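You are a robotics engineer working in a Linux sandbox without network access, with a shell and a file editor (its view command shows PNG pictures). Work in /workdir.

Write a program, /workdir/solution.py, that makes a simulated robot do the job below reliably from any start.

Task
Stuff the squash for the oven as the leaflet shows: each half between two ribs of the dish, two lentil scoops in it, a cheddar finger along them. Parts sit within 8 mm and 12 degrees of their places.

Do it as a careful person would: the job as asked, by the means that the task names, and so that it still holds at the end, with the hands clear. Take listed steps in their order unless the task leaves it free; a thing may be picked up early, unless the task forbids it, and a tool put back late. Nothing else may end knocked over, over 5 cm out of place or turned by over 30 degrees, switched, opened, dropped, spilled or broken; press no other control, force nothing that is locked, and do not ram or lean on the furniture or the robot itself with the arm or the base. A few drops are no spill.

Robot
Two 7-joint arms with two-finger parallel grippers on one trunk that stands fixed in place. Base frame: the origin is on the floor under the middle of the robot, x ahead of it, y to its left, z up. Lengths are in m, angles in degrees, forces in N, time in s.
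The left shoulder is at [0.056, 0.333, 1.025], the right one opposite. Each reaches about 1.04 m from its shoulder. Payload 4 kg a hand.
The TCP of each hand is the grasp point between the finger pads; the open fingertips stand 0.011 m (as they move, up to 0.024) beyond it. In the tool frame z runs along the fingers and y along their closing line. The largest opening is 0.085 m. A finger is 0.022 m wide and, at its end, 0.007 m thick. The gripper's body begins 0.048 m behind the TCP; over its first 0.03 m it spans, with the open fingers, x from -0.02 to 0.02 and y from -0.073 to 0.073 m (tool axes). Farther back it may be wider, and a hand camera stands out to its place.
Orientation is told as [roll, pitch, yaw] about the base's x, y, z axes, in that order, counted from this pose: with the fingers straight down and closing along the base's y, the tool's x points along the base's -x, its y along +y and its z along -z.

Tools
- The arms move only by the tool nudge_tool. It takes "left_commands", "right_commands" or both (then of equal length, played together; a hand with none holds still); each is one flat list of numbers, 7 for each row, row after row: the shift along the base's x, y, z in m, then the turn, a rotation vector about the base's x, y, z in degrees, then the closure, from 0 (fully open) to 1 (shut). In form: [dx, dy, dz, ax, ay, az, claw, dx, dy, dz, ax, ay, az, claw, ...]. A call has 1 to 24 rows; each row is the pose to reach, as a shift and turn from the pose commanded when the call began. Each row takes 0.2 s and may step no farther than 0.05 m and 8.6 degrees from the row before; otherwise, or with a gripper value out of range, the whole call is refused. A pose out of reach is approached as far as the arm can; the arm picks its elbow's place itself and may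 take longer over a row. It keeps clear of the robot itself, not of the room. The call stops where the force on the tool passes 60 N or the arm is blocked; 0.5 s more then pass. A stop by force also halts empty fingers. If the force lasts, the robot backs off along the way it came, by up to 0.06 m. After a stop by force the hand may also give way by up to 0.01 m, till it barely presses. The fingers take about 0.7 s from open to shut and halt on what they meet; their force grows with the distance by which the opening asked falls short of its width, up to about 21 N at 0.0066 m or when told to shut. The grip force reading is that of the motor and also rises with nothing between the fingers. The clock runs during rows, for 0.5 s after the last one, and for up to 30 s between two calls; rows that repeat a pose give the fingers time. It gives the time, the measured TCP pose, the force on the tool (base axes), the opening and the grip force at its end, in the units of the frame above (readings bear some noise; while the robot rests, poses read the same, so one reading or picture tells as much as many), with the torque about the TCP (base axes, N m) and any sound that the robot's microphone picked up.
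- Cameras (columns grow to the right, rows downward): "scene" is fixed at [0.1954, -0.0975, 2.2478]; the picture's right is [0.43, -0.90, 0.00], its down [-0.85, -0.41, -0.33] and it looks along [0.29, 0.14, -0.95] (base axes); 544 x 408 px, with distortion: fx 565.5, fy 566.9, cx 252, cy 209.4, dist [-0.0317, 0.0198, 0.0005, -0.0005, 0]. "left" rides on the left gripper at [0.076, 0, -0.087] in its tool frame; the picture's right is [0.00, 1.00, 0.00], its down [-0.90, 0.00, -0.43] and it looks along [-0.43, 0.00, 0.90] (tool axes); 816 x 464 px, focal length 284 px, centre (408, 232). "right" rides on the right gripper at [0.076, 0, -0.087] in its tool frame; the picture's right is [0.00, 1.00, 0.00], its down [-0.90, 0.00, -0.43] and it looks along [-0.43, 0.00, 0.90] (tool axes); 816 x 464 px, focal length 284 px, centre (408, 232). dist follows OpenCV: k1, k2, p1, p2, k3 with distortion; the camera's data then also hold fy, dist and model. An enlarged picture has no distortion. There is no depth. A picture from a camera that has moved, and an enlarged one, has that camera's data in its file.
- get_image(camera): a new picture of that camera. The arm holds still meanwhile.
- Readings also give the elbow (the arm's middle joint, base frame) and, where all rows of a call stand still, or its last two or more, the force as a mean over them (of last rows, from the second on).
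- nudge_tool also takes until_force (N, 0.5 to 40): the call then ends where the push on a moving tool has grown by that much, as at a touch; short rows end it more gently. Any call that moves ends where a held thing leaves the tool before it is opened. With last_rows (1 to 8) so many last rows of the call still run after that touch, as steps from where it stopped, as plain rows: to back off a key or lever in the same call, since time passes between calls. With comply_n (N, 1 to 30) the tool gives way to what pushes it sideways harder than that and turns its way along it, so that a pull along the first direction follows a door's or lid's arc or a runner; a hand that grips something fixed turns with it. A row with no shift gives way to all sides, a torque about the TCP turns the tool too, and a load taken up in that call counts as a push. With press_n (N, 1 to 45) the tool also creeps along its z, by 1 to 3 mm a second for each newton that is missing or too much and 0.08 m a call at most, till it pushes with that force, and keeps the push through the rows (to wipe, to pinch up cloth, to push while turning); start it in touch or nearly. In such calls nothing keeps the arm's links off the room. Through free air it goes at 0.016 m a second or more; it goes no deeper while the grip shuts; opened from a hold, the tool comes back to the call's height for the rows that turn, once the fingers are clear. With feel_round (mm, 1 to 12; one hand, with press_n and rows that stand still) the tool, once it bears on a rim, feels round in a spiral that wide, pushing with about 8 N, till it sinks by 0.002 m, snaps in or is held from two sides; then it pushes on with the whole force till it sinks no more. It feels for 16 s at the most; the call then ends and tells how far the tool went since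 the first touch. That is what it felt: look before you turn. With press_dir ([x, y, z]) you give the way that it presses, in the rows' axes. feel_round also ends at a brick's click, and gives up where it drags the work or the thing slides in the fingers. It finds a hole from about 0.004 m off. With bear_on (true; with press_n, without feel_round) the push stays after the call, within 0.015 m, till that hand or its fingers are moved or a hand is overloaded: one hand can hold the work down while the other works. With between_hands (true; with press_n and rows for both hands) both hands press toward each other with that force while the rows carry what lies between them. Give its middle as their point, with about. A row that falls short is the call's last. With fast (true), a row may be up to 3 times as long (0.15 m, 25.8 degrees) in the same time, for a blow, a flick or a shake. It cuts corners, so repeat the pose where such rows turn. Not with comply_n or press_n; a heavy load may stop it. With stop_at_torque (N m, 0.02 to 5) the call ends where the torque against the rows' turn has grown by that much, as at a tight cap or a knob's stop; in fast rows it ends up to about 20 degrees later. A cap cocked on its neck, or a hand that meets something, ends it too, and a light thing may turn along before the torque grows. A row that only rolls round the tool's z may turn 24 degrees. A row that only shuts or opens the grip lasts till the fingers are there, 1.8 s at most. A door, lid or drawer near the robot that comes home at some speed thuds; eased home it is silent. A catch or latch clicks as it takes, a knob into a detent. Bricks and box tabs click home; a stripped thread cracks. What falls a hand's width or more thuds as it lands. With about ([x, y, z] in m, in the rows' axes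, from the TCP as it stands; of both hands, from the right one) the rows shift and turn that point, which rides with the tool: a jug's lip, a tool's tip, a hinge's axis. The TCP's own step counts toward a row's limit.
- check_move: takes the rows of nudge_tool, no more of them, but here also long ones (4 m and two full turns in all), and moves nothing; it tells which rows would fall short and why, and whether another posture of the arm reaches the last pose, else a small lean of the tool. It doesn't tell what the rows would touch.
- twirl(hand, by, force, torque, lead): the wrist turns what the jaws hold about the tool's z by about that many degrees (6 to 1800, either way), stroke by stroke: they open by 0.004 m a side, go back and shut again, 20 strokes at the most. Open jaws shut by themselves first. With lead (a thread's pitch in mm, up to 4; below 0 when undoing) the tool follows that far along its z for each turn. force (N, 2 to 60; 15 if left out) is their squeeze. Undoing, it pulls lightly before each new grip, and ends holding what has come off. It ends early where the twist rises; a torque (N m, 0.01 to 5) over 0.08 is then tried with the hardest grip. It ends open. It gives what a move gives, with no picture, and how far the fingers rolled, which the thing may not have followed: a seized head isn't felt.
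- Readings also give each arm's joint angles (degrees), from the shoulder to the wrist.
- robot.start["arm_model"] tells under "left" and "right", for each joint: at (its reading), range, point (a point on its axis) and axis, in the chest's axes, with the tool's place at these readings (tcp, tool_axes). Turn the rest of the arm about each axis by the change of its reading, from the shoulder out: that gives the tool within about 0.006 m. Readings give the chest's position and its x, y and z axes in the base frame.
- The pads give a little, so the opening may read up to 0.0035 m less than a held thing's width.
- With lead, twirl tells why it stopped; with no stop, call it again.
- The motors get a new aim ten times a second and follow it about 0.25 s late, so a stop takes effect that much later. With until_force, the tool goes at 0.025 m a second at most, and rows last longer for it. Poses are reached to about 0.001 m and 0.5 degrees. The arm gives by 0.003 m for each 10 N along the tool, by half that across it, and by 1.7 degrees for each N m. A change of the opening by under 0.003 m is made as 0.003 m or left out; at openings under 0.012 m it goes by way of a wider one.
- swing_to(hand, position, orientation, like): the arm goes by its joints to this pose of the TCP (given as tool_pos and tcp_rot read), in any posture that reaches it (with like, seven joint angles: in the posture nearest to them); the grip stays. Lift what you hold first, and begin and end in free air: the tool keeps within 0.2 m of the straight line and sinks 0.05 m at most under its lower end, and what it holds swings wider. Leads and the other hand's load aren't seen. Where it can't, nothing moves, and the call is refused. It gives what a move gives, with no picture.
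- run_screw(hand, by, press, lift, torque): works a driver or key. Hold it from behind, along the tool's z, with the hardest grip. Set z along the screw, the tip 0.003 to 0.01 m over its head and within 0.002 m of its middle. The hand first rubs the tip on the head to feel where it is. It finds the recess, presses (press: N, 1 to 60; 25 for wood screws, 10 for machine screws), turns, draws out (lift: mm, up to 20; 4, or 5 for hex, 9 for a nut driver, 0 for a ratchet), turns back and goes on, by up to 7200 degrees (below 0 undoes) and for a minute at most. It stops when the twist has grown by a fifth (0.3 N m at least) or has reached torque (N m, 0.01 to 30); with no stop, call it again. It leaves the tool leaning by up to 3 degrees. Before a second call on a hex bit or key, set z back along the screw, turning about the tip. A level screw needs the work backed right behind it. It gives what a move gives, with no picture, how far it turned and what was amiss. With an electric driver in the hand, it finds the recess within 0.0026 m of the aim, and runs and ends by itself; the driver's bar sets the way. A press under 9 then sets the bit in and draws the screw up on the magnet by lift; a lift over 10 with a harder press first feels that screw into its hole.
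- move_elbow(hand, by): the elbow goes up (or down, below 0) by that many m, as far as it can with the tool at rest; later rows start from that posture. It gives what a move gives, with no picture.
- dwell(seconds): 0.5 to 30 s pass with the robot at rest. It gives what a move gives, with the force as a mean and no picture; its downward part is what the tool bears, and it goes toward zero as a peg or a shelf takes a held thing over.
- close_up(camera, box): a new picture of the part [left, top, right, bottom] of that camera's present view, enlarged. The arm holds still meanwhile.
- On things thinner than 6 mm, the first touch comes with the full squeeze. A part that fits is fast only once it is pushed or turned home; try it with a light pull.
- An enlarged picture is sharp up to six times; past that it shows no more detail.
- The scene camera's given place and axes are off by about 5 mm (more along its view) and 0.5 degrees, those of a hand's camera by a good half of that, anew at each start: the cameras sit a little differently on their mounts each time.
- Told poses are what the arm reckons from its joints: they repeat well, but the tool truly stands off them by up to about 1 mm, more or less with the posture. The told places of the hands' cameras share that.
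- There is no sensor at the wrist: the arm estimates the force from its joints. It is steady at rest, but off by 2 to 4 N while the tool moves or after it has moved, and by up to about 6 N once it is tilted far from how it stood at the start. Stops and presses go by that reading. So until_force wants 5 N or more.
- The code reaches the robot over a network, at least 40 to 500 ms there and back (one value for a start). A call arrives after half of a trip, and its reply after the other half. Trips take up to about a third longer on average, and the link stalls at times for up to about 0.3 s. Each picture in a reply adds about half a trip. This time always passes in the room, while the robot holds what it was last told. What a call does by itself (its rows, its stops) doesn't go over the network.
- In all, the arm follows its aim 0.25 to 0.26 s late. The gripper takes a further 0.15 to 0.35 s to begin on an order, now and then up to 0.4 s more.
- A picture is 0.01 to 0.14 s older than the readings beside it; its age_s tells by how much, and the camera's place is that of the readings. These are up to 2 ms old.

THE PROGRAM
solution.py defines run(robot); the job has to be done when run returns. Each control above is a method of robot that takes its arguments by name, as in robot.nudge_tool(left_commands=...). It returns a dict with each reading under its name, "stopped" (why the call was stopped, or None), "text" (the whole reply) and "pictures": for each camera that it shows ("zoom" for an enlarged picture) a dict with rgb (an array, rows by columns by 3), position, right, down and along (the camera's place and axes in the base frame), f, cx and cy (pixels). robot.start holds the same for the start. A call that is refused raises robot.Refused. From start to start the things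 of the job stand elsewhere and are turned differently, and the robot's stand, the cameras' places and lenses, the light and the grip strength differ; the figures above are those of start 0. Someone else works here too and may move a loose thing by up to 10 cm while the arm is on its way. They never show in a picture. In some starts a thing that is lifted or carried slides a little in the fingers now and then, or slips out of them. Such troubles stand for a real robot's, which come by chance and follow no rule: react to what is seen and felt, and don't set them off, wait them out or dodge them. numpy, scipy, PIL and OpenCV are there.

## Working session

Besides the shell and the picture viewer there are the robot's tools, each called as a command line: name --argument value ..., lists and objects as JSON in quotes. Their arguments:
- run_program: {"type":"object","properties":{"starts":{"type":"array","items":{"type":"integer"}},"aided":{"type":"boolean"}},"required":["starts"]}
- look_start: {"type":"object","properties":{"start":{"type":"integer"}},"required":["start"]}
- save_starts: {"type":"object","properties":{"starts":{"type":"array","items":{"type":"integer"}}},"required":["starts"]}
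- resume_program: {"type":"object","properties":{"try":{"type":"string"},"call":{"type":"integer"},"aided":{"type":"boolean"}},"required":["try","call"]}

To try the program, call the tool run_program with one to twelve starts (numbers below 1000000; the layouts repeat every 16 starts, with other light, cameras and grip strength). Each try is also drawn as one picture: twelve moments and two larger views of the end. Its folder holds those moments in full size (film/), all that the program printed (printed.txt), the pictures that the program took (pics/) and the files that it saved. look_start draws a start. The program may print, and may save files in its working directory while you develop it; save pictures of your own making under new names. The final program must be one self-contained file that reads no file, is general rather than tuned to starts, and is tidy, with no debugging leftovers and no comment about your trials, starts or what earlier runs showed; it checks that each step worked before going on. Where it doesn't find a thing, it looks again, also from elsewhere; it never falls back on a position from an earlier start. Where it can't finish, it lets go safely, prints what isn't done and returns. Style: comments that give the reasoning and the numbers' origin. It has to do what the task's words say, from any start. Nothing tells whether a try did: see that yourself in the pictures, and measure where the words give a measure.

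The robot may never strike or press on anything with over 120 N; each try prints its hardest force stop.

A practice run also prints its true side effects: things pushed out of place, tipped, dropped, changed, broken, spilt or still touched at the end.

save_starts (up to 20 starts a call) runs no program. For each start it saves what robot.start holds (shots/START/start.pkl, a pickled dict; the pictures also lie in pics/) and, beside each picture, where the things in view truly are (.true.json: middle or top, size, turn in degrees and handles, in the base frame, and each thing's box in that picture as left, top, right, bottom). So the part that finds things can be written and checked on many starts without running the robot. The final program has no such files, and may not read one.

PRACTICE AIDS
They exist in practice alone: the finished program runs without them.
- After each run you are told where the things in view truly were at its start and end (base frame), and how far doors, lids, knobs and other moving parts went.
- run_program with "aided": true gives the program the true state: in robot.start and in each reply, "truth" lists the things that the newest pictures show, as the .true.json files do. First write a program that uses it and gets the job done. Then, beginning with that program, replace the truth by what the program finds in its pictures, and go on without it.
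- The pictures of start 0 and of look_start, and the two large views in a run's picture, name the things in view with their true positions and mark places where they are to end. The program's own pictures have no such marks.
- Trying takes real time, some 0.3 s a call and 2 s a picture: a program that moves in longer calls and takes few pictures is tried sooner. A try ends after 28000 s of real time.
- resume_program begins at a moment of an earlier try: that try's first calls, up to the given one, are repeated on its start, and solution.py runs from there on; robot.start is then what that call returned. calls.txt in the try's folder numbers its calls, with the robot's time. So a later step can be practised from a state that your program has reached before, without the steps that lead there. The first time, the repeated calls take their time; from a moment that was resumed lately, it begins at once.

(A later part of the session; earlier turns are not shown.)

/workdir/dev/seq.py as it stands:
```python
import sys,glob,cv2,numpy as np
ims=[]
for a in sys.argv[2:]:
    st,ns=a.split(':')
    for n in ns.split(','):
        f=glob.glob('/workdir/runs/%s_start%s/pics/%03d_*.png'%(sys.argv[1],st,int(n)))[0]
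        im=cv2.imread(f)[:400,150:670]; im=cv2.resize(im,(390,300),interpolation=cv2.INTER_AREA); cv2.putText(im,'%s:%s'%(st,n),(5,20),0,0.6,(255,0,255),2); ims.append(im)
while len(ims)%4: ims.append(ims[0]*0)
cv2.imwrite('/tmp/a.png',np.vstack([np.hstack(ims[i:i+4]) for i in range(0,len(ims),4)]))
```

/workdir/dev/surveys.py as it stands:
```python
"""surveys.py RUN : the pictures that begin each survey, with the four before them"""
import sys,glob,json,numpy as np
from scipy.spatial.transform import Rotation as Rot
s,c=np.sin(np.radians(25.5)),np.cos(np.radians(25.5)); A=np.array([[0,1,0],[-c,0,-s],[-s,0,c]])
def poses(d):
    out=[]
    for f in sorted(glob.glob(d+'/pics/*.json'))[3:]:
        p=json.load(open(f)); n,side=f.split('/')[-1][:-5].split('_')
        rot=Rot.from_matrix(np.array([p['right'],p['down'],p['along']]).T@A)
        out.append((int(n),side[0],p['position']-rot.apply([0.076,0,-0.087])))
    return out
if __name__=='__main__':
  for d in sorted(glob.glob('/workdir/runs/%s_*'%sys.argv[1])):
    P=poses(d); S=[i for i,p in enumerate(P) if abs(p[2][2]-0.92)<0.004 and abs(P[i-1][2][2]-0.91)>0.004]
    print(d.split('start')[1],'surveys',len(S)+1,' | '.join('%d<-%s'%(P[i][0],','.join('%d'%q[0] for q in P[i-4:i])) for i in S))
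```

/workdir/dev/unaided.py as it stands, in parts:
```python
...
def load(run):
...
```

```bash
cd /workdir && sed -n 760,1060p solution.py
```

```text
        """A view from right above the spot; at this lean the camera is 0.045 ahead of the TCP."""
        pos = np.r_[spot[0] - 0.06, spot[1], self.scene.level + height]
        self.use(hand).travel(pos, attitude(0, 18), self.safe_height, FULL_OPENING)
        return hand.look()

    def dish_views(self):
        """Ever farther views in which to seek the dish."""
        yield self.look_down(self.hand, self.scene.dish.pos, 0.16) if self.scene.dish else self.hand.look()
        for y in (0.05, -0.05, -0.3, 0.3):
            yield self.look_down(self.left if y > 0 else self.right, [0.62, y], 0.3)

    def survey(self, again):
        """Find the dish and every part anew; the second time in a row, from other points."""
        scene = self.scene
        overview = next((view for view in self.dish_views() if scene.locate_dish(view)), None)
        if overview is None:
            return False
        scene.things = [thing for thing in scene.things if scene.in_dish(thing)]
        views = [overview]
        for hand in sorted((self.left, self.right), key=lambda hand: hand is not self.hand):
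            for y, height in ((0.17, 0.15), (0.29, 0.15), (0.41, 0.15)) if again else ((0.25, 0.23),):
                views.append(self.look_down(hand, scene.area.pos + [0, hand.sign * y, 0], height))
                scene.update(views[-1])
        if again or any(scene.in_dish(thing) for thing in scene.things):
            slots = [self.look_down(self.hand, seat.pos, 0.10) for seat in scene.places(HALF)[::-self.hand.sign]]
            scene.locate_dish(slots[1])   # by the same camera as the parts in it: its error then cancels
            for view in slots:
                scene.update(view)
            scene.things = distinct([scene.examine(thing, slots) if scene.in_dish(thing) and not scene.covered(thing)
                                     else thing for thing in scene.things])
            views = slots + views
        if scene.stage():
            scene.search(scene.stage(), views)
        return True

    def misses(self, thing):
        return [grasp for other, grasp in self.missed if other.kind is thing.kind and other.off(thing) < 0.01]

    def next_job(self, kind):
        """A part and its place (None: the board). Strays in the dish come first, then the parts nearest
        to it, so that none is carried over another; one that was missed waits. They fill the dish from
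        the far end; the cheddar, which lies on both sides, goes to the slots in the order it lies in."""
        scene = self.scene

        def across(thing):
            return scene.dish.local(thing.pos)[1]

        loose = [thing for thing in scene.of(kind) if thing not in scene.placed(kind)]
        places = sorted(scene.open_places(kind), key=across)
        free = sorted((thing for thing in loose if len(self.misses(thing)) < 4 and not scene.covered(thing)),
                      key=lambda thing: 0.2 * len(self.misses(thing)) - thing.match)[:len(places)]
        for thing in sorted(free, key=lambda t: (not scene.in_dish(t), len(self.misses(t)), scene.dish.outside(t.pos))):
            clear = [place for place in places
                     if all(other.outside(place.points).min() > 0 for other in loose if other is not thing)]
            if scene.in_dish(thing):
                return thing, min(clear, key=thing.off, default=None)
            if kind is CHEDDAR and clear == places:
                return thing, places[sorted(free, key=across).index(thing)]
            if clear:
                return thing, max(clear, key=lambda p: (round(abs(across(p) - across(thing)), 2), p.pos[0]))
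        return None

    def ways(self, thing, hold):
        """The headings and leans in which a thing can be gripped: with the width to grip, the lean
        that stands it up, and the tilt left then. A cheddar on its edge is turned by its ends."""
        kind, askew = thing.kind, thing.tilt > ASKEW
        step = {HALF: 180, SCOOP: 15, CHEDDAR: 90}[kind]
        give = max(np.ptp(kind.ring[:, 1]) - hold.width, 0)   # a scoop feels narrower than it looks
        for heading in np.arange(-180, 181, step) + (0 if kind is SCOOP else thing.yaw):
            if abs(heading) > 105:   # farther round, the wrist would be beyond the thing
                continue
            usual = not askew and (kind is SCOOP or abs(fold(heading - thing.yaw)) < 45)
            width = hold.width if usual or kind is HALF else np.ptp(turn(-heading).apply(thing.points)[:, 1]) - give
            up = turn(-heading).apply(thing.rot.apply(UP))
            pitch = np.degrees(np.arctan2(up[0], up[2])) if askew else 0
            for lean in sorted({*hold.leans, *LEANS}):
                end_lean = np.clip(lean + pitch, LEANS[0], LEANS[-1])
                tilt_left = np.degrees(np.arccos(np.clip(turn(lean - end_lean, 'y').apply(up)[2], -1, 1)))
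                yield heading, lean, width, end_lean, tilt_left, usual and lean in hold.leans

    def grasps(self, thing, hold, place):
        """Every grasp that has room, with a cost. The costs rank what is given up first where it
        is tight: heading, then lean and opening, then depth, and last the margin for the fingers."""
        scene, top = self.scene, thing.top
        obstacles = [scene.dish] + [other for other in scene.things if other is not thing and other.off(thing) < 0.15]
        waist = thing.at([0, hold.side, hold.waist - thing.kind.height / 2])
        if hold.side and waist[2] < thing.pos[2]:   # the lower wall of a half that has rolled over
            return
        lowest = hold.low + (waist[2] - hold.waist if hold.side else max(thing.bottom, scene.level))
        for heading, lean, width, end_lean, tilt_left, direct in self.ways(thing, hold):
            rot, direct = attitude(heading, lean), direct and place is not None
            tcp = partial(grip_point, waist, heading=heading, lean=lean, gap=width)
            for share, margin in product((1, 0.65, 0.43), (0.004, 0.001, -0.002)):
                opening = width + share * hold.spare
                fingers = rot.apply(gripper_points(round(width, 3), round(opening, 3)))
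                level = lowest + scene.lift(tcp(lowest) + fingers, obstacles, margin)
                if level > lowest:
                    level += scene.lift(tcp(level) + fingers, obstacles, margin)
                if level > top - 0.0035 or opening > FULL_OPENING:
                    continue
                # A grip that ends above the waist only just holds: it needs steep fingers, and no turn.
                weak = level > waist[2]
                cost = abs(heading) / 90 + 2.1 * (1 - share) + 200 * (level - lowest) + 500 * (0.004 - margin)
                cost += 800 * (level - waist[2]) + abs(lean) / 20 if weak else 0
                # A wall is the poorer hold, except on a half that has rolled: its belly slides from the pads.
                cost += 3 - tilt_left / 4 if hold.side else 0
                if direct:
                    cost += 0.6 * hold.leans.index(lean)
                else:
                    cost += 3 + (thing.tilt if weak else tilt_left) / 15 + abs(lean - hold.leans[0]) / 200
                offset, let_go_lean = rot.inv().apply(thing.pos - tcp(level)), lean if weak else end_lean
                for hand in (self.left, self.right):
                    yield cost, Grasp(hand, hold, heading, lean, let_go_lean, offset, width, opening, direct)

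    def plan(self, thing, place):
        """The cheapest grasp within reach: best with the hand on that side, and unlike any that failed."""
        missed, beside = self.misses(thing), thing.pos[1] - self.scene.area.pos[1]

        def price(option):
            cost, grasp = option
            hand = grasp.hand
            failures = sum(2 + (abs(old.heading - grasp.heading) + abs(old.lean - grasp.lean) < 20)
                           for old in missed if old and old.hold is grasp.hold)
            return (cost + failures + 10 * max(0, -hand.sign * beside) + 0.2 * (hand is not self.hand)
                    + 0.3 * (grasp.heading * hand.sign > 0))

        options = [option for hold in thing.kind.holds for option in self.grasps(thing, hold, place)]
        for _, grasp in sorted(options, key=price):
            poses = [grasp.pose(thing.pos + 0.07 * UP)] + ([grasp.pose(place.pos, place.yaw)] if grasp.direct else [])
            if all(grasp.hand.reaches(*pose) for pose in poses):
                return grasp
        return None

    def inspect(self, thing):
        """Look at a part from above, and from three sides too unless it plainly lies flat on the
        board. Gives it as it is now (None if it has gone) and the view from above."""
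        scene = self.scene
        hand = self.hand if scene.in_dish(thing) else self.left if thing.pos[1] > scene.area.pos[1] else self.right
        above = self.look_down(hand, thing.pos, 0.10)
        scene.update(above)
        thing = min((other for other in scene.of(thing.kind) if other.off(thing) < 0.025), key=thing.off, default=None)
        if thing and (scene.in_dish(thing) or thing.match < 0.95 or thing.kind is SCOOP and above.smooth(thing)):
            sides = [self.look_down(hand, thing.pos + [x, y, 0], 0.10) for x, y in ((0, 0.08), (-0.07, 0), (0, -0.08))]
            scene.things.remove(thing)
            thing = scene.examine(thing, [above] + sides)
            scene.things.append(thing)
        return thing, above

    def pick(self, sought, place):
        """Grip a part. Gives the grasp and the part as it was gripped, or None."""
        scene = self.scene
        thing, above = self.inspect(sought)
        if thing and thing in scene.placed(thing.kind):
            scene.passed.append(thing)
            return None
        grasp = self.plan(thing, place) if thing else None
        self.missed.append((thing or sought, grasp))   # until it is in the hand
        if grasp is None:
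            return None
        # A last look with the fingers 0.012 over all that is near, in case it has just been moved.
        hand, (pos, rot) = self.use(grasp.hand), grasp.pose(thing.pos)
        tops = [other.top for other in scene.things + [scene.dish] if other.outside(thing.pos) < 0.045]
        tips = (pos + rot.apply(gripper_points(grasp.width)))[:, 2].min()
        pos = pos + (max(tops) + 0.012 - tips) * UP
        if not hand.travel(pos, rot, max(self.safe_height, pos[2]), grasp.opening):
            return None
        near = hand.look()
        close, both = fit(thing, [near]), fit(thing, [above, near], height=0.01)
        if not grasp.direct:   # the views from all round told its pose better than this one can
            close = replace(thing, match=close.match + 0.2)
        if close.match < 0.4 or close.off(thing) > 0.008:
            return None
        if thing.tilt < 1 and abs(thing.bottom - scene.level) < 0.002 and abs(both.bottom - scene.level) < 0.005:
            scene.levels.append(both.bottom - 0.0005)   # each part on the board tells its height anew
            scene.level = np.median(scene.levels)
            close.pos[2] = scene.level + thing.kind.height / 2
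        if thing.kind is not SCOOP:
            grasp.heading += fold(close.yaw - thing.yaw)
        if hand.lower(*grasp.pose(close.pos)) > (0.003 if grasp.direct else 0.006) or not hand.take_hold(grasp.width):
            return None
        scene.things.remove(thing)
        self.missed.pop()
        return grasp, close

    def sight(self, place, view):
        """Find what a held part is to go on, in the same view as the part: errors then cancel."""
        if place.kind is HALF:
            return self.scene.locate_dish(view)
        half = min(self.scene.of(HALF), key=place.off)
        again = fit(half, [view])
        if again.match > 0.6:
            half.pos, half.rot = again.pos, again.rot
        return again.match > 0.6

    def deliver(self, grasp, held, place):
        """Carry a part (held is its pose in the tool frame) to its place, and let it down there."""
        scene, hand, kind = self.scene, grasp.hand, held.kind
        pos, rot = grasp.pose(place.pos, place.yaw)
        if not hand.move((np.r_[pos[:2], hand.pos[2]], rot), step=0.025):
            return False
        fingers, floor = gripper_points(grasp.width, grasp.width + LET_GO), 0
        for lowered in (False, True):
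            view = hand.look()
            if not (hand.holds() and (self.sight(place, view) or lowered)):
                return False
            place = min(scene.places(kind), key=place.off)
            # It may have slid in the fingers. Too little of a scoop shows to tell its height.
            expected = Thing(kind, hand.pos + hand.rot.apply(held.pos), hand.rot * held.rot)
            seen, slid = fit(expected, [view]), fit(expected, [view], height=0.01)
            if kind is not SCOOP and slid.pos[2] < seen.pos[2] - 0.003:
                seen = slid
            if seen.match > 0.4:
                held = Thing(kind, hand.rot.inv().apply(seen.pos - hand.pos), hand.rot.inv() * seen.rot)
                held.pos[1] = grasp.offset[1]   # sideways, the pads place it better than a picture does
            skew = 0 if kind is SCOOP else fold(place.yaw - replace(held, rot=hand.rot * held.rot).yaw)
            rot = turn(skew) * hand.rot
            pos = place.pos + 0.001 * UP - rot.apply(held.pos)
            # The hollow is too narrow for the fingers, so a scoop is let go just over the rim.
            obstacles = [thing for thing in scene.things if thing.off(place) < 0.12] + [scene.dish]
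            pos[2] = max(pos[2] + scene.lift(pos + rot.apply(fingers), obstacles, 0.001), floor)
            if np.linalg.norm(pos - hand.pos) > 0.0012 and hand.lower(pos, rot) > 0.012:
                return False
            if hand.pos[2] > pos[2] + 0.002:   # it touched down early: take the push off it again
                floor = hand.pos[2] + 0.002
        return True

    def lay_aside(self, grasp, held):
        """Put a held part down on a free spot of the board, turned as near to upright as the hand
        can; from there it falls level. The board's middle line is 0.022 before that of the dish."""
        scene, hand = self.scene, grasp.hand
        carry, rot = attitude(0, grasp.lean), attitude(0, grasp.end_lean)
        part = rot.apply(held.points)
        shape = np.r_[part, rot.apply(gripper_points(min(grasp.width + LET_GO, FULL_OPENING)))]
        shape = shape[shape[:, 2] < shape[:, 2].min() + 0.05]
        spots = [scene.area.at([x - 0.022, side * y, 0]) - part.mean(0)
                 for x in (0, -0.04, 0.03) for side in (1, -1) for y in np.arange(0.18, 0.365, 0.01)]
        spots = [np.r_[spot[:2], scene.level + 0.002 - shape[:, 2].min()] for spot in spots]

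        def merit(pos):
            room = min(thing.outside(pos + shape).min() for thing in scene.things + [scene.dish])
            return hand.reaches(pos, rot), min(room, 0.015) - 0.03 * np.linalg.norm(pos - hand.pos)

        pos = max(spots, key=merit)
        over = np.r_[pos[:2], hand.pos[2]]
        # It is turned only over the spot if the arm can do that, so that a slip ends on the board.
        if hand.move((over, carry if hand.reaches(over, carry) else rot), (over, rot), step=0.025) or hand.holds():
            hand.lower(pos, rot)
        hand.grip(grasp.width + LET_GO)

    def transfer(self, thing, place):
        """Move one part, and tell whether it was then seen to sit in its place."""
        scene, kind = self.scene, thing.kind
        picked = self.pick(thing, place)
        if picked is None:
            return False
        grasp, part = picked
        hand = grasp.hand
        held = Thing(kind, hand.rot.inv().apply(part.pos - hand.pos), hand.rot.inv() * part.rot)
        # Carried low, so that it doesn't fall far: 0.011 over the tallest thing.
        tallest = max(other.top for other in scene.things + [scene.dish])
        height = hand.pos[2] + max(tallest + 0.011 - part.bottom, 0.02)
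        if not (hand.rise(height, step=0.012) and hand.holds() and grasp.direct and self.deliver(grasp, held, place)):
            if hand.holds():
                hand.rise(height, step=0.012)
                self.lay_aside(grasp, held)
            return False
        hand.grip(grasp.width + LET_GO)
        place = min(scene.places(kind), key=place.off)
        scene.things.append(replace(place))
        view = self.look_down(hand, min(scene.places(HALF), key=place.off).pos, 0.10)
        scene.locate_dish(view)
        scene.update(view)
        return scene.occupant(min(scene.places(kind), key=place.off)) is not None

    def work(self):
        """Survey, then move parts until a step of the leaflet is through or something is amiss."""
        self.prepare()
        idle = 0
        for _ in range(ROUNDS):
            if not self.survey(again=idle > 0) or self.scene.stage() is None:
                return
            kind = self.scene.stage()
            job = self.next_job(kind)
            idle = 0 if job else idle + 1
            if idle > 1:
                return
            while job and self.transfer(*job) and self.scene.stage() is kind:
                job = self.next_job(kind)


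def run(robot):
    cook = Cook(robot)
    cook.work()
    for hand in (cook.hand, cook.left, cook.right):
        hand.rest()
    scene = cook.scene
    if scene.dish is None:
        print('Nothing is done: the dish was not found.')
        return
    undone = [f'{len(scene.open_places(kind))} x {kind.name}' for kind in PARTS if scene.open_places(kind)]
    print('Not in place: ' + ', '.join(undone) if undone else 'All three halves are stuffed.')
```

```bash
cd /workdir && python3 dev/surveys.py 048; python3 dev/seq.py 048 8001:58,63,66,68,76,252,256,260,263,269,296,301,305,307,315
```

```text
8001 surveys 7 76<-58,63,66,68 | 111<-96,102,105,109 | 228<-213,219,221,225 | 269<-252,256,260,263 | 315<-296,301,305,307 | 347<-333,338,340,344
8102 surveys 4 94<-77,84,86,92 | 215<-201,207,209,213 | 283<-269,274,277,281
8203 surveys 5 42<-28,30,33,35 | 109<-91,97,99,106 | 229<-215,220,222,227 | 300<-286,291,293,298
8300 surveys 4 83<-67,74,76,81 | 203<-188,194,196,200 | 271<-257,262,265,269
8400 surveys 5 85<-68,74,77,83 | 204<-190,196,198,202 | 263<-248,252,257,259 | 296<-281,287,290,294
8501 surveys 5 85<-68,74,77,82 | 192<-180,184,186,188 | 225<-211,216,218,223 | 292<-278,284,286,290
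8602 surveys 4 84<-68,74,77,81 | 205<-191,197,199,203 | 273<-259,265,267,271
8703 surveys 5 83<-67,73,76,80 | 204<-188,194,196,201 | 267<-247,252,257,259 | 299<-285,290,293,297
8804 surveys 9 43<-28,30,33,35 | 109<-94,100,102,107 | 141<-127,132,135,139 | 249<-234,240,243,247 | 286<-265,267,269,274 | 323<-306,308,310,313 | 371<-357,363,365,369 | 436<-423,428,430,434
8905 surveys 4 84<-68,75,77,82 | 207<-192,198,200,204 | 275<-261,266,268,272
9006 surveys 5 51<-37,42,45,47 | 107<-90,96,99,104 | 223<-208,214,216,220 | 290<-276,282,284,288
9107 surveys 5 87<-71,77,80,84 | 205<-190,195,198,203 | 267<-250,254,259,261 | 300<-286,291,293,298
```

View /tmp/a.png

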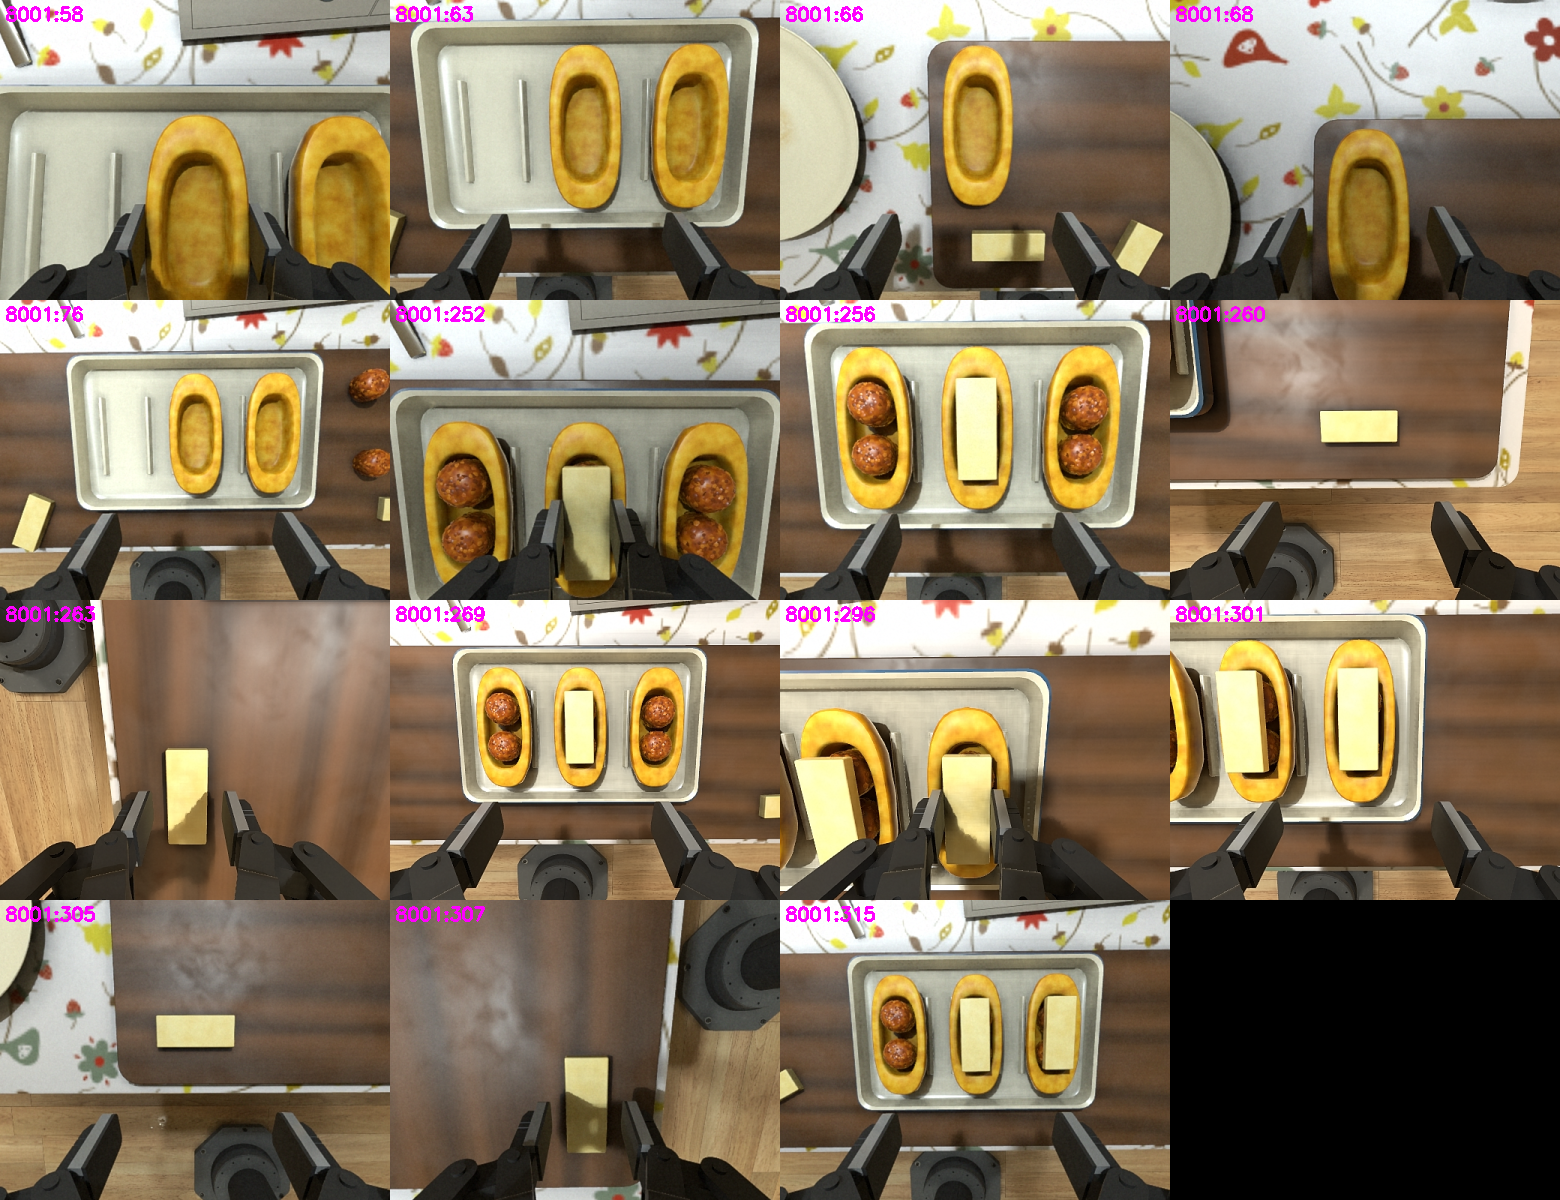

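```bash
cd /workdir && ls runs/048_start8001 && sed -n '68,77p;263,270p;307,316p' runs/048_start8001/calls.txt | cut -c1-260; python3 dev/seq.py 048 8203:30,33,35,42 8400:252,257,259,263 8501:184,186,188,192 8703:252,257,259,267 9006:42,45,47,51 9107:254,259,261,267
```

```text
calls.txt
film
film.png
pics
printed.txt
solution.py
68 147.0 s nudge_tool
69 147.4 s get_image
70 152.0 s nudge_tool
71 156.5 s nudge_tool
72 160.0 s nudge_tool
73 160.4 s get_image
74 163.0 s nudge_tool
75 163.4 s get_image
76 166.2 s nudge_tool
77 168.2 s nudge_tool
263 525.5 s get_image
264 531.1 s nudge_tool
265 531.5 s get_image
266 533.9 s nudge_tool
267 535.7 s nudge_tool
268 538.0 s nudge_tool
269 540.3 s nudge_tool
270 541.6 s nudge_tool
307 617.2 s get_image
308 620.4 s nudge_tool
309 620.8 s get_image
310 622.9 s nudge_tool
311 623.3 s get_image
312 625.4 s nudge_tool
313 625.9 s get_image
314 629.9 s nudge_tool
315 634.4 s nudge_tool
```

View /tmp/a.png

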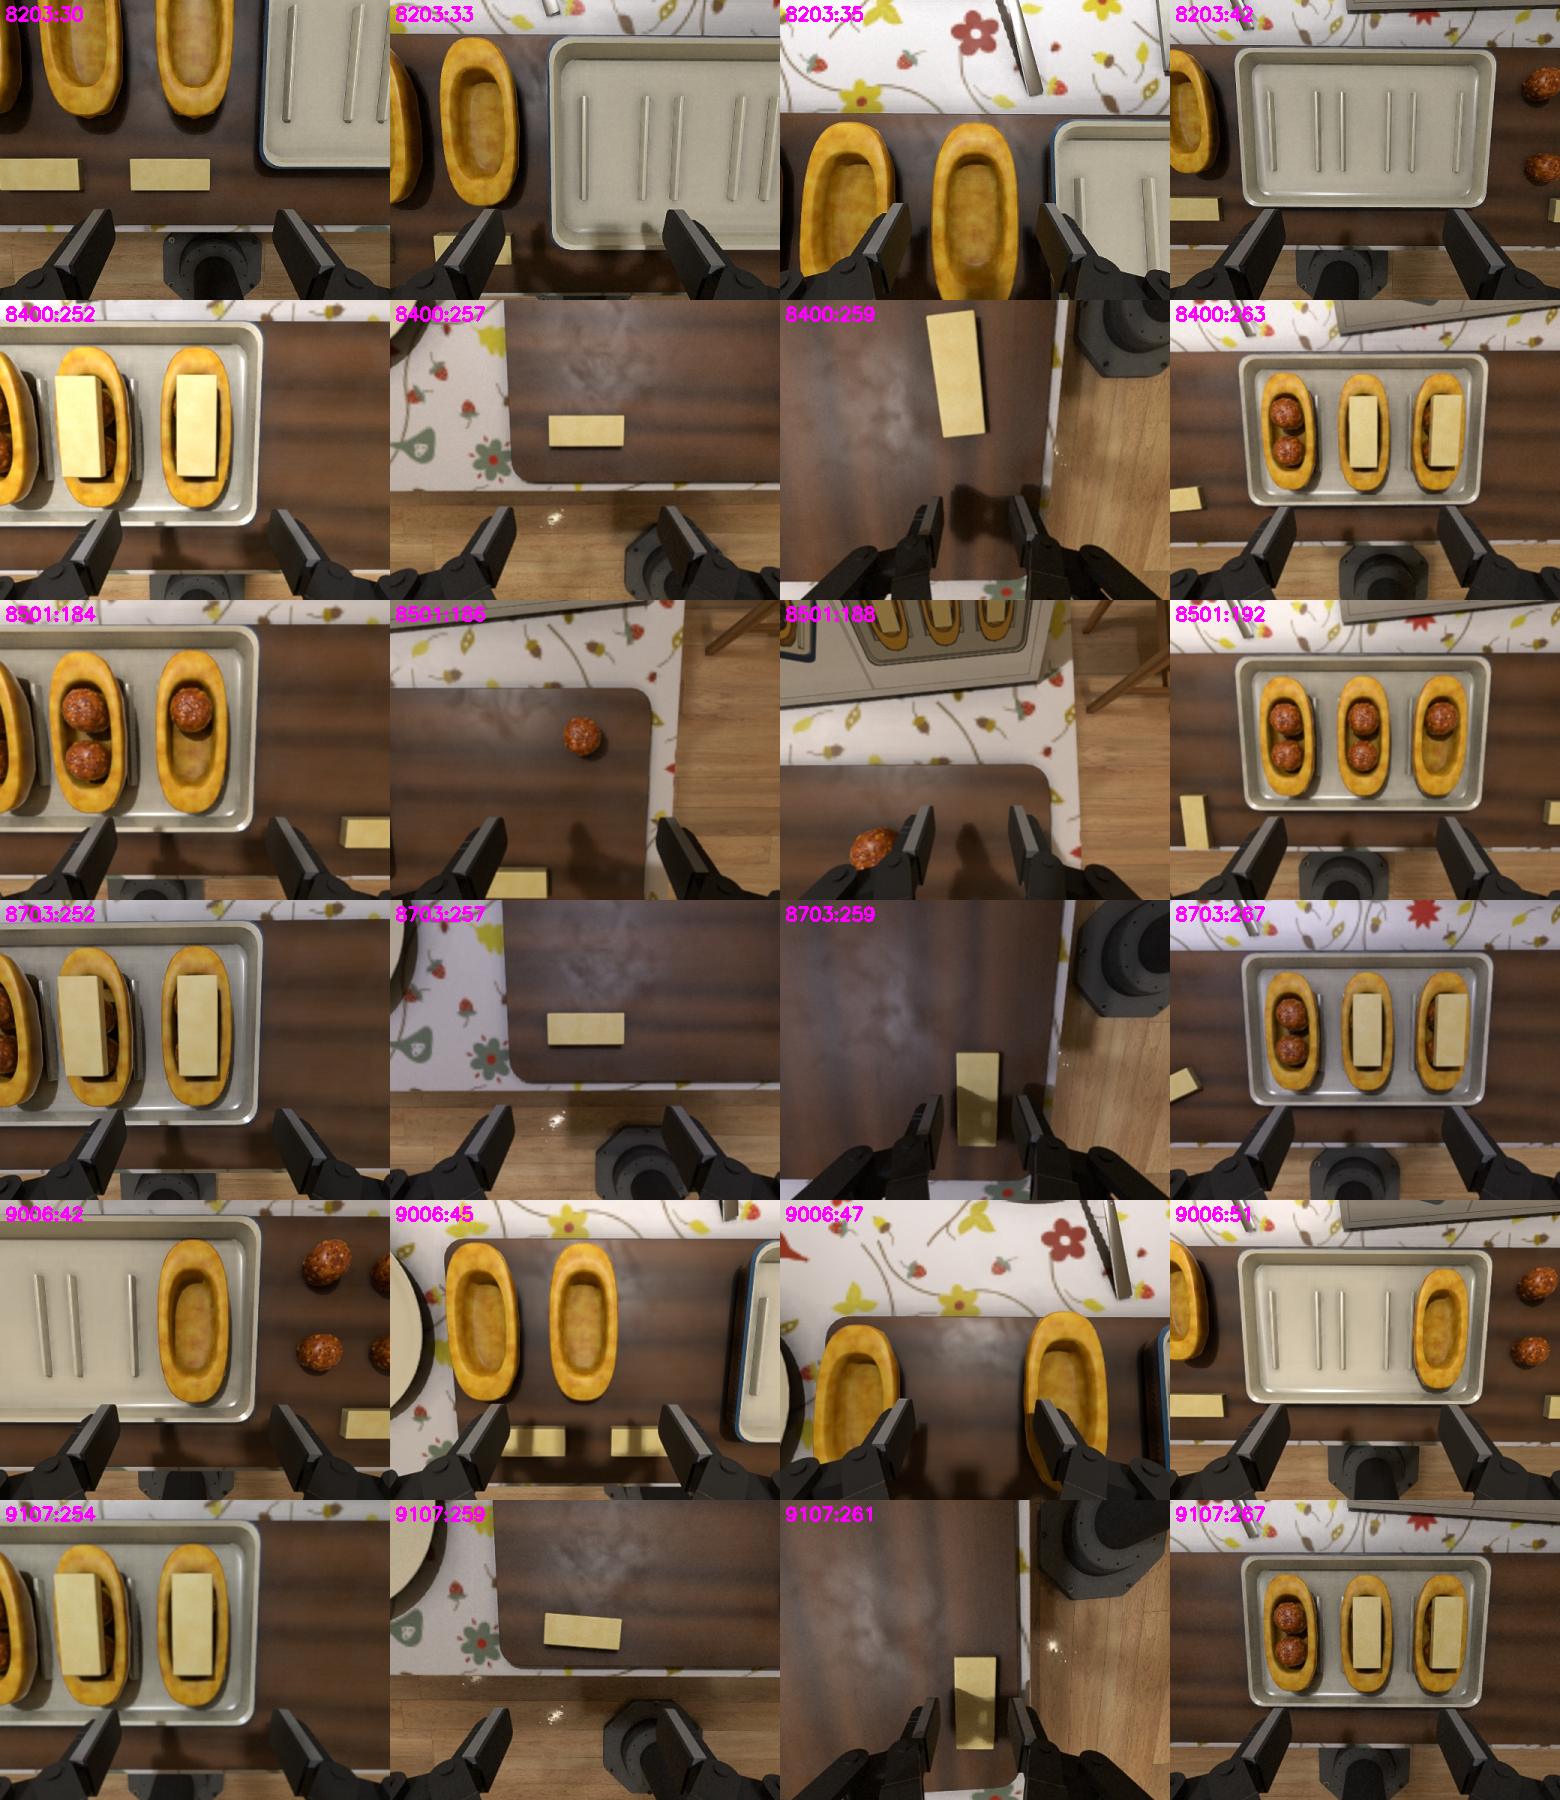

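```bash
cd /workdir && cat dev/slips.py; echo ------; cat dev/log.py; echo ------; ls runs | sed 's/_start.*//' | uniq -c | tr '\n' ' '
```

```text
import pickle, glob, sys, numpy as np
for p in sorted(glob.glob('/workdir/runs/%s*/out.pkl' % (sys.argv[1] if len(sys.argv)>1 else ''))):
    try: o = pickle.load(open(p,'rb'))
    except Exception: continue
    if not isinstance(o, list) or not o or not isinstance(o[0], dict): continue
    tilted=set()
    for n, r in enumerate(o):
        if 'left the tool' in str(r.get('stopped')):
            side = 'left' if 'left hand' in r['stopped'] else 'right'
            g = next(m for m in range(n-1,0,-1) if side+'_finger_gap' in o[m] and o[m][side+'_finger_force']<0.8)
            pos=np.array(r[side+'_tool_pos']); g1=o[g+1]
            print(p.split('/')[-2], n, r['stopped'][:18], 'gap %.3f'%g1.get(side+'_finger_gap',0), 'moved', np.round((pos-np.array(g1.get(side+'_tool_pos',pos)))*1000), 'after %.1fs'%(r['time']-g1.get('time',0)))
        for t in r.get('truth') or []:
            if t.get('tilt',0)>8 and t['name'].split()[-1] in ('half','scoop','finger'):
                k=(t['name'],round(t['tilt']/10))
                if k not in tilted: tilted.add(k); print('    ',p.split('/')[-2], n, 'TILT', t['name'], t['tilt'], t['centre'], t['foot_top_z'])
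------


# ---------------------------------------------------------------- development only
import pickle, time, traceback
_LOG = {'out': [], 'lines': [], 'n': 0, 't': 0}
def _fmt(w):
    if isinstance(w, Thing):
        s = '<%s %.1f %.1f %.1f y%.1f t%.0f m%.2f s%.2f' % (w.kind.name.split()[-1][:5], *(w.pos * 1000), w.yaw, w.tilt, w.match, w.seen)
        T = [t for t in _LOG.get('truth') or [] if w.kind.name.split()[-1] in t['name'] and 'plate' not in t['name']]
        if T:
            t = min(T, key=lambda t: np.linalg.norm(np.array(t['centre'][:2]) - w.pos[:2]))
            d = 1000 * (w.pos - t['centre'])
            s += ' err %.1f %.1f %.1f' % tuple(d) + ('' if w.kind is SCOOP else ' %.1f' % fold(w.yaw - t['yaw'] - 90)) + (' TILT%d' % t['tilt'] if t['tilt'] > 2 else '')
        return s + '>'
    if isinstance(w, Grasp): return '[%s h%.0f l%.0f>%.0f w%.1f o%.0f %s off%s]' % (w.hand.side, w.heading, w.lean, w.end_lean, w.width * 1000, w.opening * 1000, 'direct' if w.direct else 'ASIDE', _fmt(w.offset))
    if isinstance(w, np.ndarray): return str(np.round(w * (1000 if abs(w).max() < 2 else 1), 1).tolist())
    if isinstance(w, (tuple, list)): return ' '.join(_fmt(x) for x in w if not isinstance(x, View))
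    return ('%.4g' % w) if isinstance(w, float) else str(w)
def note(*words):
    _LOG['lines'].append('%d %.0fs ' % (_LOG['n'], _LOG['t']) + ' '.join(_fmt(w) for w in words))
def _wrap(cls, name, after):
    f = getattr(cls, name)
    def g(s, *a, **k):
        r = f(s, *a, **k); after(s, r, *a, **k); return r
    setattr(cls, name, g)
_wrap(Hand, 'play', lambda s, r, poses, **k: r or note('stopped', s.side, str(s.reply['stopped'])[:60], s.reading('wrist_force'), poses[-1][0] - s.pos, np.array(s.reading('joint angles'))))
_wrap(Hand, 'take_hold', lambda s, r, w: note('grip' if r else 'NOGRIP', w, s.opening, s.reading('finger_gap'), s.reading('finger_force')))
_wrap(Hand, 'calibrate', lambda s, r: note('calibrate', s.side, r, s.mount - CAMERA, s.white.round()))
_wrap(Cook, 'survey', lambda s, r, again: note('survey', again, s.scene.dish, *s.scene.things))
_wrap(Cook, 'inspect', lambda s, r, t: note('inspect', r[0]))
_wrap(Cook, 'plan', lambda s, r, t, p: note('plan' if r else 'NOPLAN', r))
_wrap(Cook, 'pick', lambda s, r, t, p: note('picked', r[1]) if r else note('NOPICK'))
_wrap(Cook, 'deliver', lambda s, r, g, h, p: r or note('NODELIVER'))
_wrap(Cook, 'lay_aside', lambda s, r, g, h: note('LAID', g.hand.pos))
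_wrap(Cook, 'transfer', lambda s, r, t, p: note('done' if r else 'TROUBLE', *[x for x in s.scene.things if r and x.off(p) < 0.03]))
_wrap(Scene, 'examine', lambda s, r, g, v: (r.tilt > 3 or r.match < 0.7) and note('examined', r))
class _Log:
    def __init__(s, robot):
        s.r = robot; s.start = robot.start; s.Refused = robot.Refused
        _LOG['out'].append(dict({k: v for k, v in robot.start.items() if k != 'pictures'}, call='start', args={}))
    def __getattr__(s, k):
        f = getattr(s.r, k)
        def g(**kw):
            r = f(**kw); q = dict(r); q['call'] = k; q['args'] = kw; _LOG['out'].append(q)
            _LOG['n'] += 1; _LOG['t'] = r.get('time', _LOG['t'])
            if r.get('pictures'): _LOG['truth'] = r.get('truth')
            if k == 'swing_to': note('SWING')
            return {a: b for a, b in r.items() if a != 'truth'}
        return g
_run = run
def run(robot):
    try: _run(_Log(robot))
    except Exception:
        note(traceback.format_exc()); print(traceback.format_exc()[-600:])
    finally:
        pickle.dump(_LOG['out'], open('out.pkl', 'wb')); open('log.txt', 'w').write('\n'.join(_LOG['lines']) + '\n')
        T = {}
        for r in _LOG['out'][-12:]:
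            for t in r.get('truth') or []: T[tuple(t['centre'])] = t['tilt'] if t['name'].split()[-1] in ('half', 'scoop', 'finger') else 0
        print('calls', _LOG['n'], 'troubles', sum('TROUBLE' in l for l in _LOG['lines']), 'drops', _LOG.get('drops', 0), 'max tilt', max(T.values(), default=None))
------
      1 002       1 003       1 004       1 005       6 006       1 007       2 008       1 009       1 010       1 011       2 012       2 013      10 014       1 015       1 016       2 017      12 018       8 019       4 020       6 021       4 022       6 023      10 024      12 030       1 031       4 032       3 033       4 034       6 035      12 036       1 037       2 038       4 039      12 040       2 041       2 042       3 043       4 044      12 045       4 046       4 047      12 048       4 049 
```

```bash
cd /workdir && cat dev/hop_exp2.py; echo -----; cat dev/hop_rows2.py; echo ----; cat dev/surveys.py; echo; head -60 runs/047_start*/printed.txt | head -90 | cut -c1-220
```

```text
import pickle, traceback
_T = {}
class _Spy:
    def __init__(s, robot): s.r = robot; s.start = robot.start; s.Refused = robot.Refused
    def __getattr__(s, k):
        f = getattr(s.r, k)
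        def g(**kw):
            r = f(**kw)
            if r.get('pictures'): _T['truth'] = r.get('truth')
            return r
        return g
_ROWS = []
def _near(word, p):
    return min((t for t in _T['truth'] if word in t['name']), key=lambda t: np.linalg.norm(np.array(t['centre'])[:2] - p[:2]))
SCOOP_SPOTS = (0.0, 0.0)
VARIANTS = [(16, 0), (13, 0), (10, 0), (7, 0), (16, 6), (16, 12)]
CYCLES = 216
def _exp(robot):
    cook = Cook(robot); sc = cook.scene; cook.prepare()
    for _ in range(5):
        cook.survey(False)
        if sc.stage() is not HALF: break
        job = cook.next_job(HALF)
        while job and cook.transfer(*job) and sc.stage() is HALF: job = cook.next_job(HALF)
    hand, rot, n, slot = cook.right, attitude(90, 30), 0, 0
    for attempt in range(30):
        if attempt: cook.survey(False)
        half = sc.places(HALF)[slot]
        inside = [t for t in sc.of(SCOOP) if half.outside(t.pos) < 0]
        if inside and len(cook.misses(inside[0])) > 2:
            slot += 1
            if slot > 2: return
            continue
        if not inside:
            loose = [t for t in sc.of(SCOOP) if not sc.in_dish(t) and t.pos[1] < sc.dish.pos[1] and t.tilt < 9 and len(cook.misses(t)) < 2]
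            if not loose: return
            if not cook.transfer(loose[0], sc.places(SCOOP)[2 * slot]): continue
        elif inside[0].tilt > 9 or inside[0].off(half) > 0.007:
            cook.transfer(inside[0], sc.places(SCOOP)[2 * slot]); continue
        cook.use(hand).travel(half.pos + [0, -0.01, 0.075], rot, cook.safe_height, 0.040); hand.picture()
        while n < CYCLES:
            s, h = _near('scoop', half.pos), _near('hollow', half.pos); sp, hp = np.array(s['centre']), np.array(h['centre'])
            if s['tilt'] > 3 or abs(sp[0] - hp[0]) > 0.0085: break
            drop, tilt = v = VARIANTS[n % len(VARIANTS)]; n += 1
            pos = grip_point(np.r_[sp[:2], 0.7905], 0.777 + 0.007, 90, 30, 0.0307)
            if hand.opening > 0.041: hand.opening = 0.039
            hand.move((np.r_[pos[:2], max(hand.pos[2], pos[2] + 0.014)], rot), (pos, rot), step=0.007)
            hand.grip(0.028)
            goal = np.r_[hp[:2], 0.7905 + drop / 1000]; swing = turn(tilt * (-1) ** (n // len(VARIANTS)), 'y')
            hand.move((goal + swing.apply(pos - np.r_[sp[:2], 0.7905]), swing * rot), step=0.006)
            held, force = hand.holds(), hand.reading('finger_force')
            hand.grip(0.047); hand.picture()
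            if held: _ROWS.append(dict(v=v, sign=(-1) ** (n // len(VARIANTS)), h=h, s=s, t=_near('scoop', hp), h2=_near('hollow', hp), force=force))
        if n >= CYCLES: return
        hand.rise(cook.safe_height)
def run(robot):
    try: _exp(_Spy(robot))
    except Exception: print(traceback.format_exc()[-900:])
    pickle.dump(_ROWS, open('rows.pkl', 'wb')); print(len(_ROWS), 'drops')
-----
import pickle,glob,sys,numpy as np
R=sum((pickle.load(open(p,'rb')) for a in sys.argv[1:] for p in sorted(glob.glob('/workdir/runs/%s_*/rows.pkl'%a))),[])
c=lambda x:np.array(x['centre'])
for v in dict.fromkeys(r['v'] for r in R):
    B=[r for r in R if r['v']==v]
    hop=np.array([1000*(c(r['t'])-c(r['h']))[:2] for r in B]); d=np.hypot(*hop.T)
    print(v,'n %d mean %.2f'%(len(B),d.mean()),'|hopx| hist',np.bincount(np.round(abs(hop[:,0])).astype(int)),'signed %.1f'%np.mean(hop[:,0]*[r['sign'] for r in B]),'|hopy|',np.bincount(np.round(abs(hop[:,1])).astype(int)),'tilted',[r['t']['tilt'] for r in B if r['t']['tilt']>2],'half moved',sum(np.linalg.norm(c(r['h2'])-c(r['h']))>0.0005 for r in B))
----
"""surveys.py RUN : the pictures that begin each survey, with the four before them"""
import sys,glob,json,numpy as np
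from scipy.spatial.transform import Rotation as Rot
s,c=np.sin(np.radians(25.5)),np.cos(np.radians(25.5)); A=np.array([[0,1,0],[-c,0,-s],[-s,0,c]])
def poses(d):
    out=[]
    for f in sorted(glob.glob(d+'/pics/*.json'))[3:]:
        p=json.load(open(f)); n,side=f.split('/')[-1][:-5].split('_')
        rot=Rot.from_matrix(np.array([p['right'],p['down'],p['along']]).T@A)
        out.append((int(n),side[0],p['position']-rot.apply([0.076,0,-0.087])))
    return out
if __name__=='__main__':
  for d in sorted(glob.glob('/workdir/runs/%s_*'%sys.argv[1])):
    P=poses(d); S=[i for i,p in enumerate(P) if abs(p[2][2]-0.92)<0.004 and abs(P[i-1][2][2]-0.91)>0.004]
    print(d.split('start')[1],'surveys',len(S)+1,' | '.join('%d<-%s'%(P[i][0],','.join('%d'%q[0] for q in P[i-4:i])) for i in S))

==> runs/047_start6202/printed.txt <==
All three halves are stuffed.
calls 399 troubles 4 drops 0 max tilt 0

==> runs/047_start6303/printed.txt <==
All three halves are stuffed.
calls 452 troubles 8 drops 0 max tilt 0

==> runs/047_start6707/printed.txt <==
All three halves are stuffed.
calls 376 troubles 4 drops 0 max tilt 0

==> runs/047_start6808/printed.txt <==
All three halves are stuffed.
calls 383 troubles 4 drops 0 max tilt 0
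```

```bash
cd /workdir && cat > dev/slide_stat.py <<'E'
"""vertical slide of held parts between the grip and the last picture before the release; and slips"""
import pickle,glob,numpy as np,collections
S=collections.defaultdict(list); lost=collections.defaultdict(list); seen=set()
for p in sorted(glob.glob('/workdir/runs/*/out.pkl')):
    run=p.split('/')[-2]
    if int(run[:3])<14: continue
    try:o=pickle.load(open(p,'rb'))
    except Exception: continue
    if not isinstance(o,list) or not o or not isinstance(o[0],dict): continue
    for side in('left','right'):
        g=None
        for n,r in enumerate(o):
            if side+'_finger_force' not in r: continue
            f,gap,pos=r[side+'_finger_force'],r[side+'_finger_gap'],np.array(r[side+'_tool_pos'])
            if g is None and f>2 and gap<0.07:
                kind='half' if gap>0.05 else 'scoop' if 0.0287<gap<0.033 else 'cheddar' if 0.025<gap<=0.0287 else None
                g=dict(n=n,pos=pos,kind=kind,sl=None,t=r['time'])
                # kind by the truth of the last picture
                T=next((o[m].get('truth') for m in range(n,0,-1) if o[m].get('pictures') and o[m].get('truth')),None)
                if not T: g['kind']=None; continue
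                t=min((t for t in T if t['name'].split()[-1] in('half','scoop','finger') or 'hollow' in t['name']),key=lambda t:np.linalg.norm(np.array(t['centre'])[:2]-pos[:2]),default=None)
                g['kind']=t['name'] if t and t['tilt']<3 and t['centre'][2]<0.777 else None
                g['z']=t and t['centre'][2]
            elif g is not None:
                if 'left the tool' in str(r.get('stopped')):
                    if g['kind']: lost[g['kind']].append((run,n,np.round((pos-g['pos'])*1000).tolist(),round(r['time']-g['t'],1)))
                    g=None; continue
                if f<0.8:
                    if g['kind'] and g['sl'] is not None: S[g['kind']].append((g['sl'],run,n))
                    g=None; continue
                if r.get('pictures') and r.get('truth') and g['kind']:
                    t=min((t for t in r['truth'] if t['name']==g['kind']),key=lambda t:np.linalg.norm(np.array(t['centre'])-pos),default=None)
                    if t and np.linalg.norm(np.array(t['centre'])-pos)<0.04: g['sl']=1000*((t['centre'][2]-pos[2])-(g['z']-g['pos'][2]))
for k in S:
    v=np.array([s[0] for s in S[k]]); print(k,len(v),'lost',len(lost[k])); print('  ',dict(sorted(collections.Counter(np.round(v).astype(int).tolist()).items())))
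    print('  ',[(round(s[0]),s[1]) for s in S[k] if s[0]<-3.5][:30])
    for l in lost[k][:40]: print('     lost',l)
E
python3 dev/slide_stat.py 2>&1 | cut -c1-900
```

```text
(no output)
```

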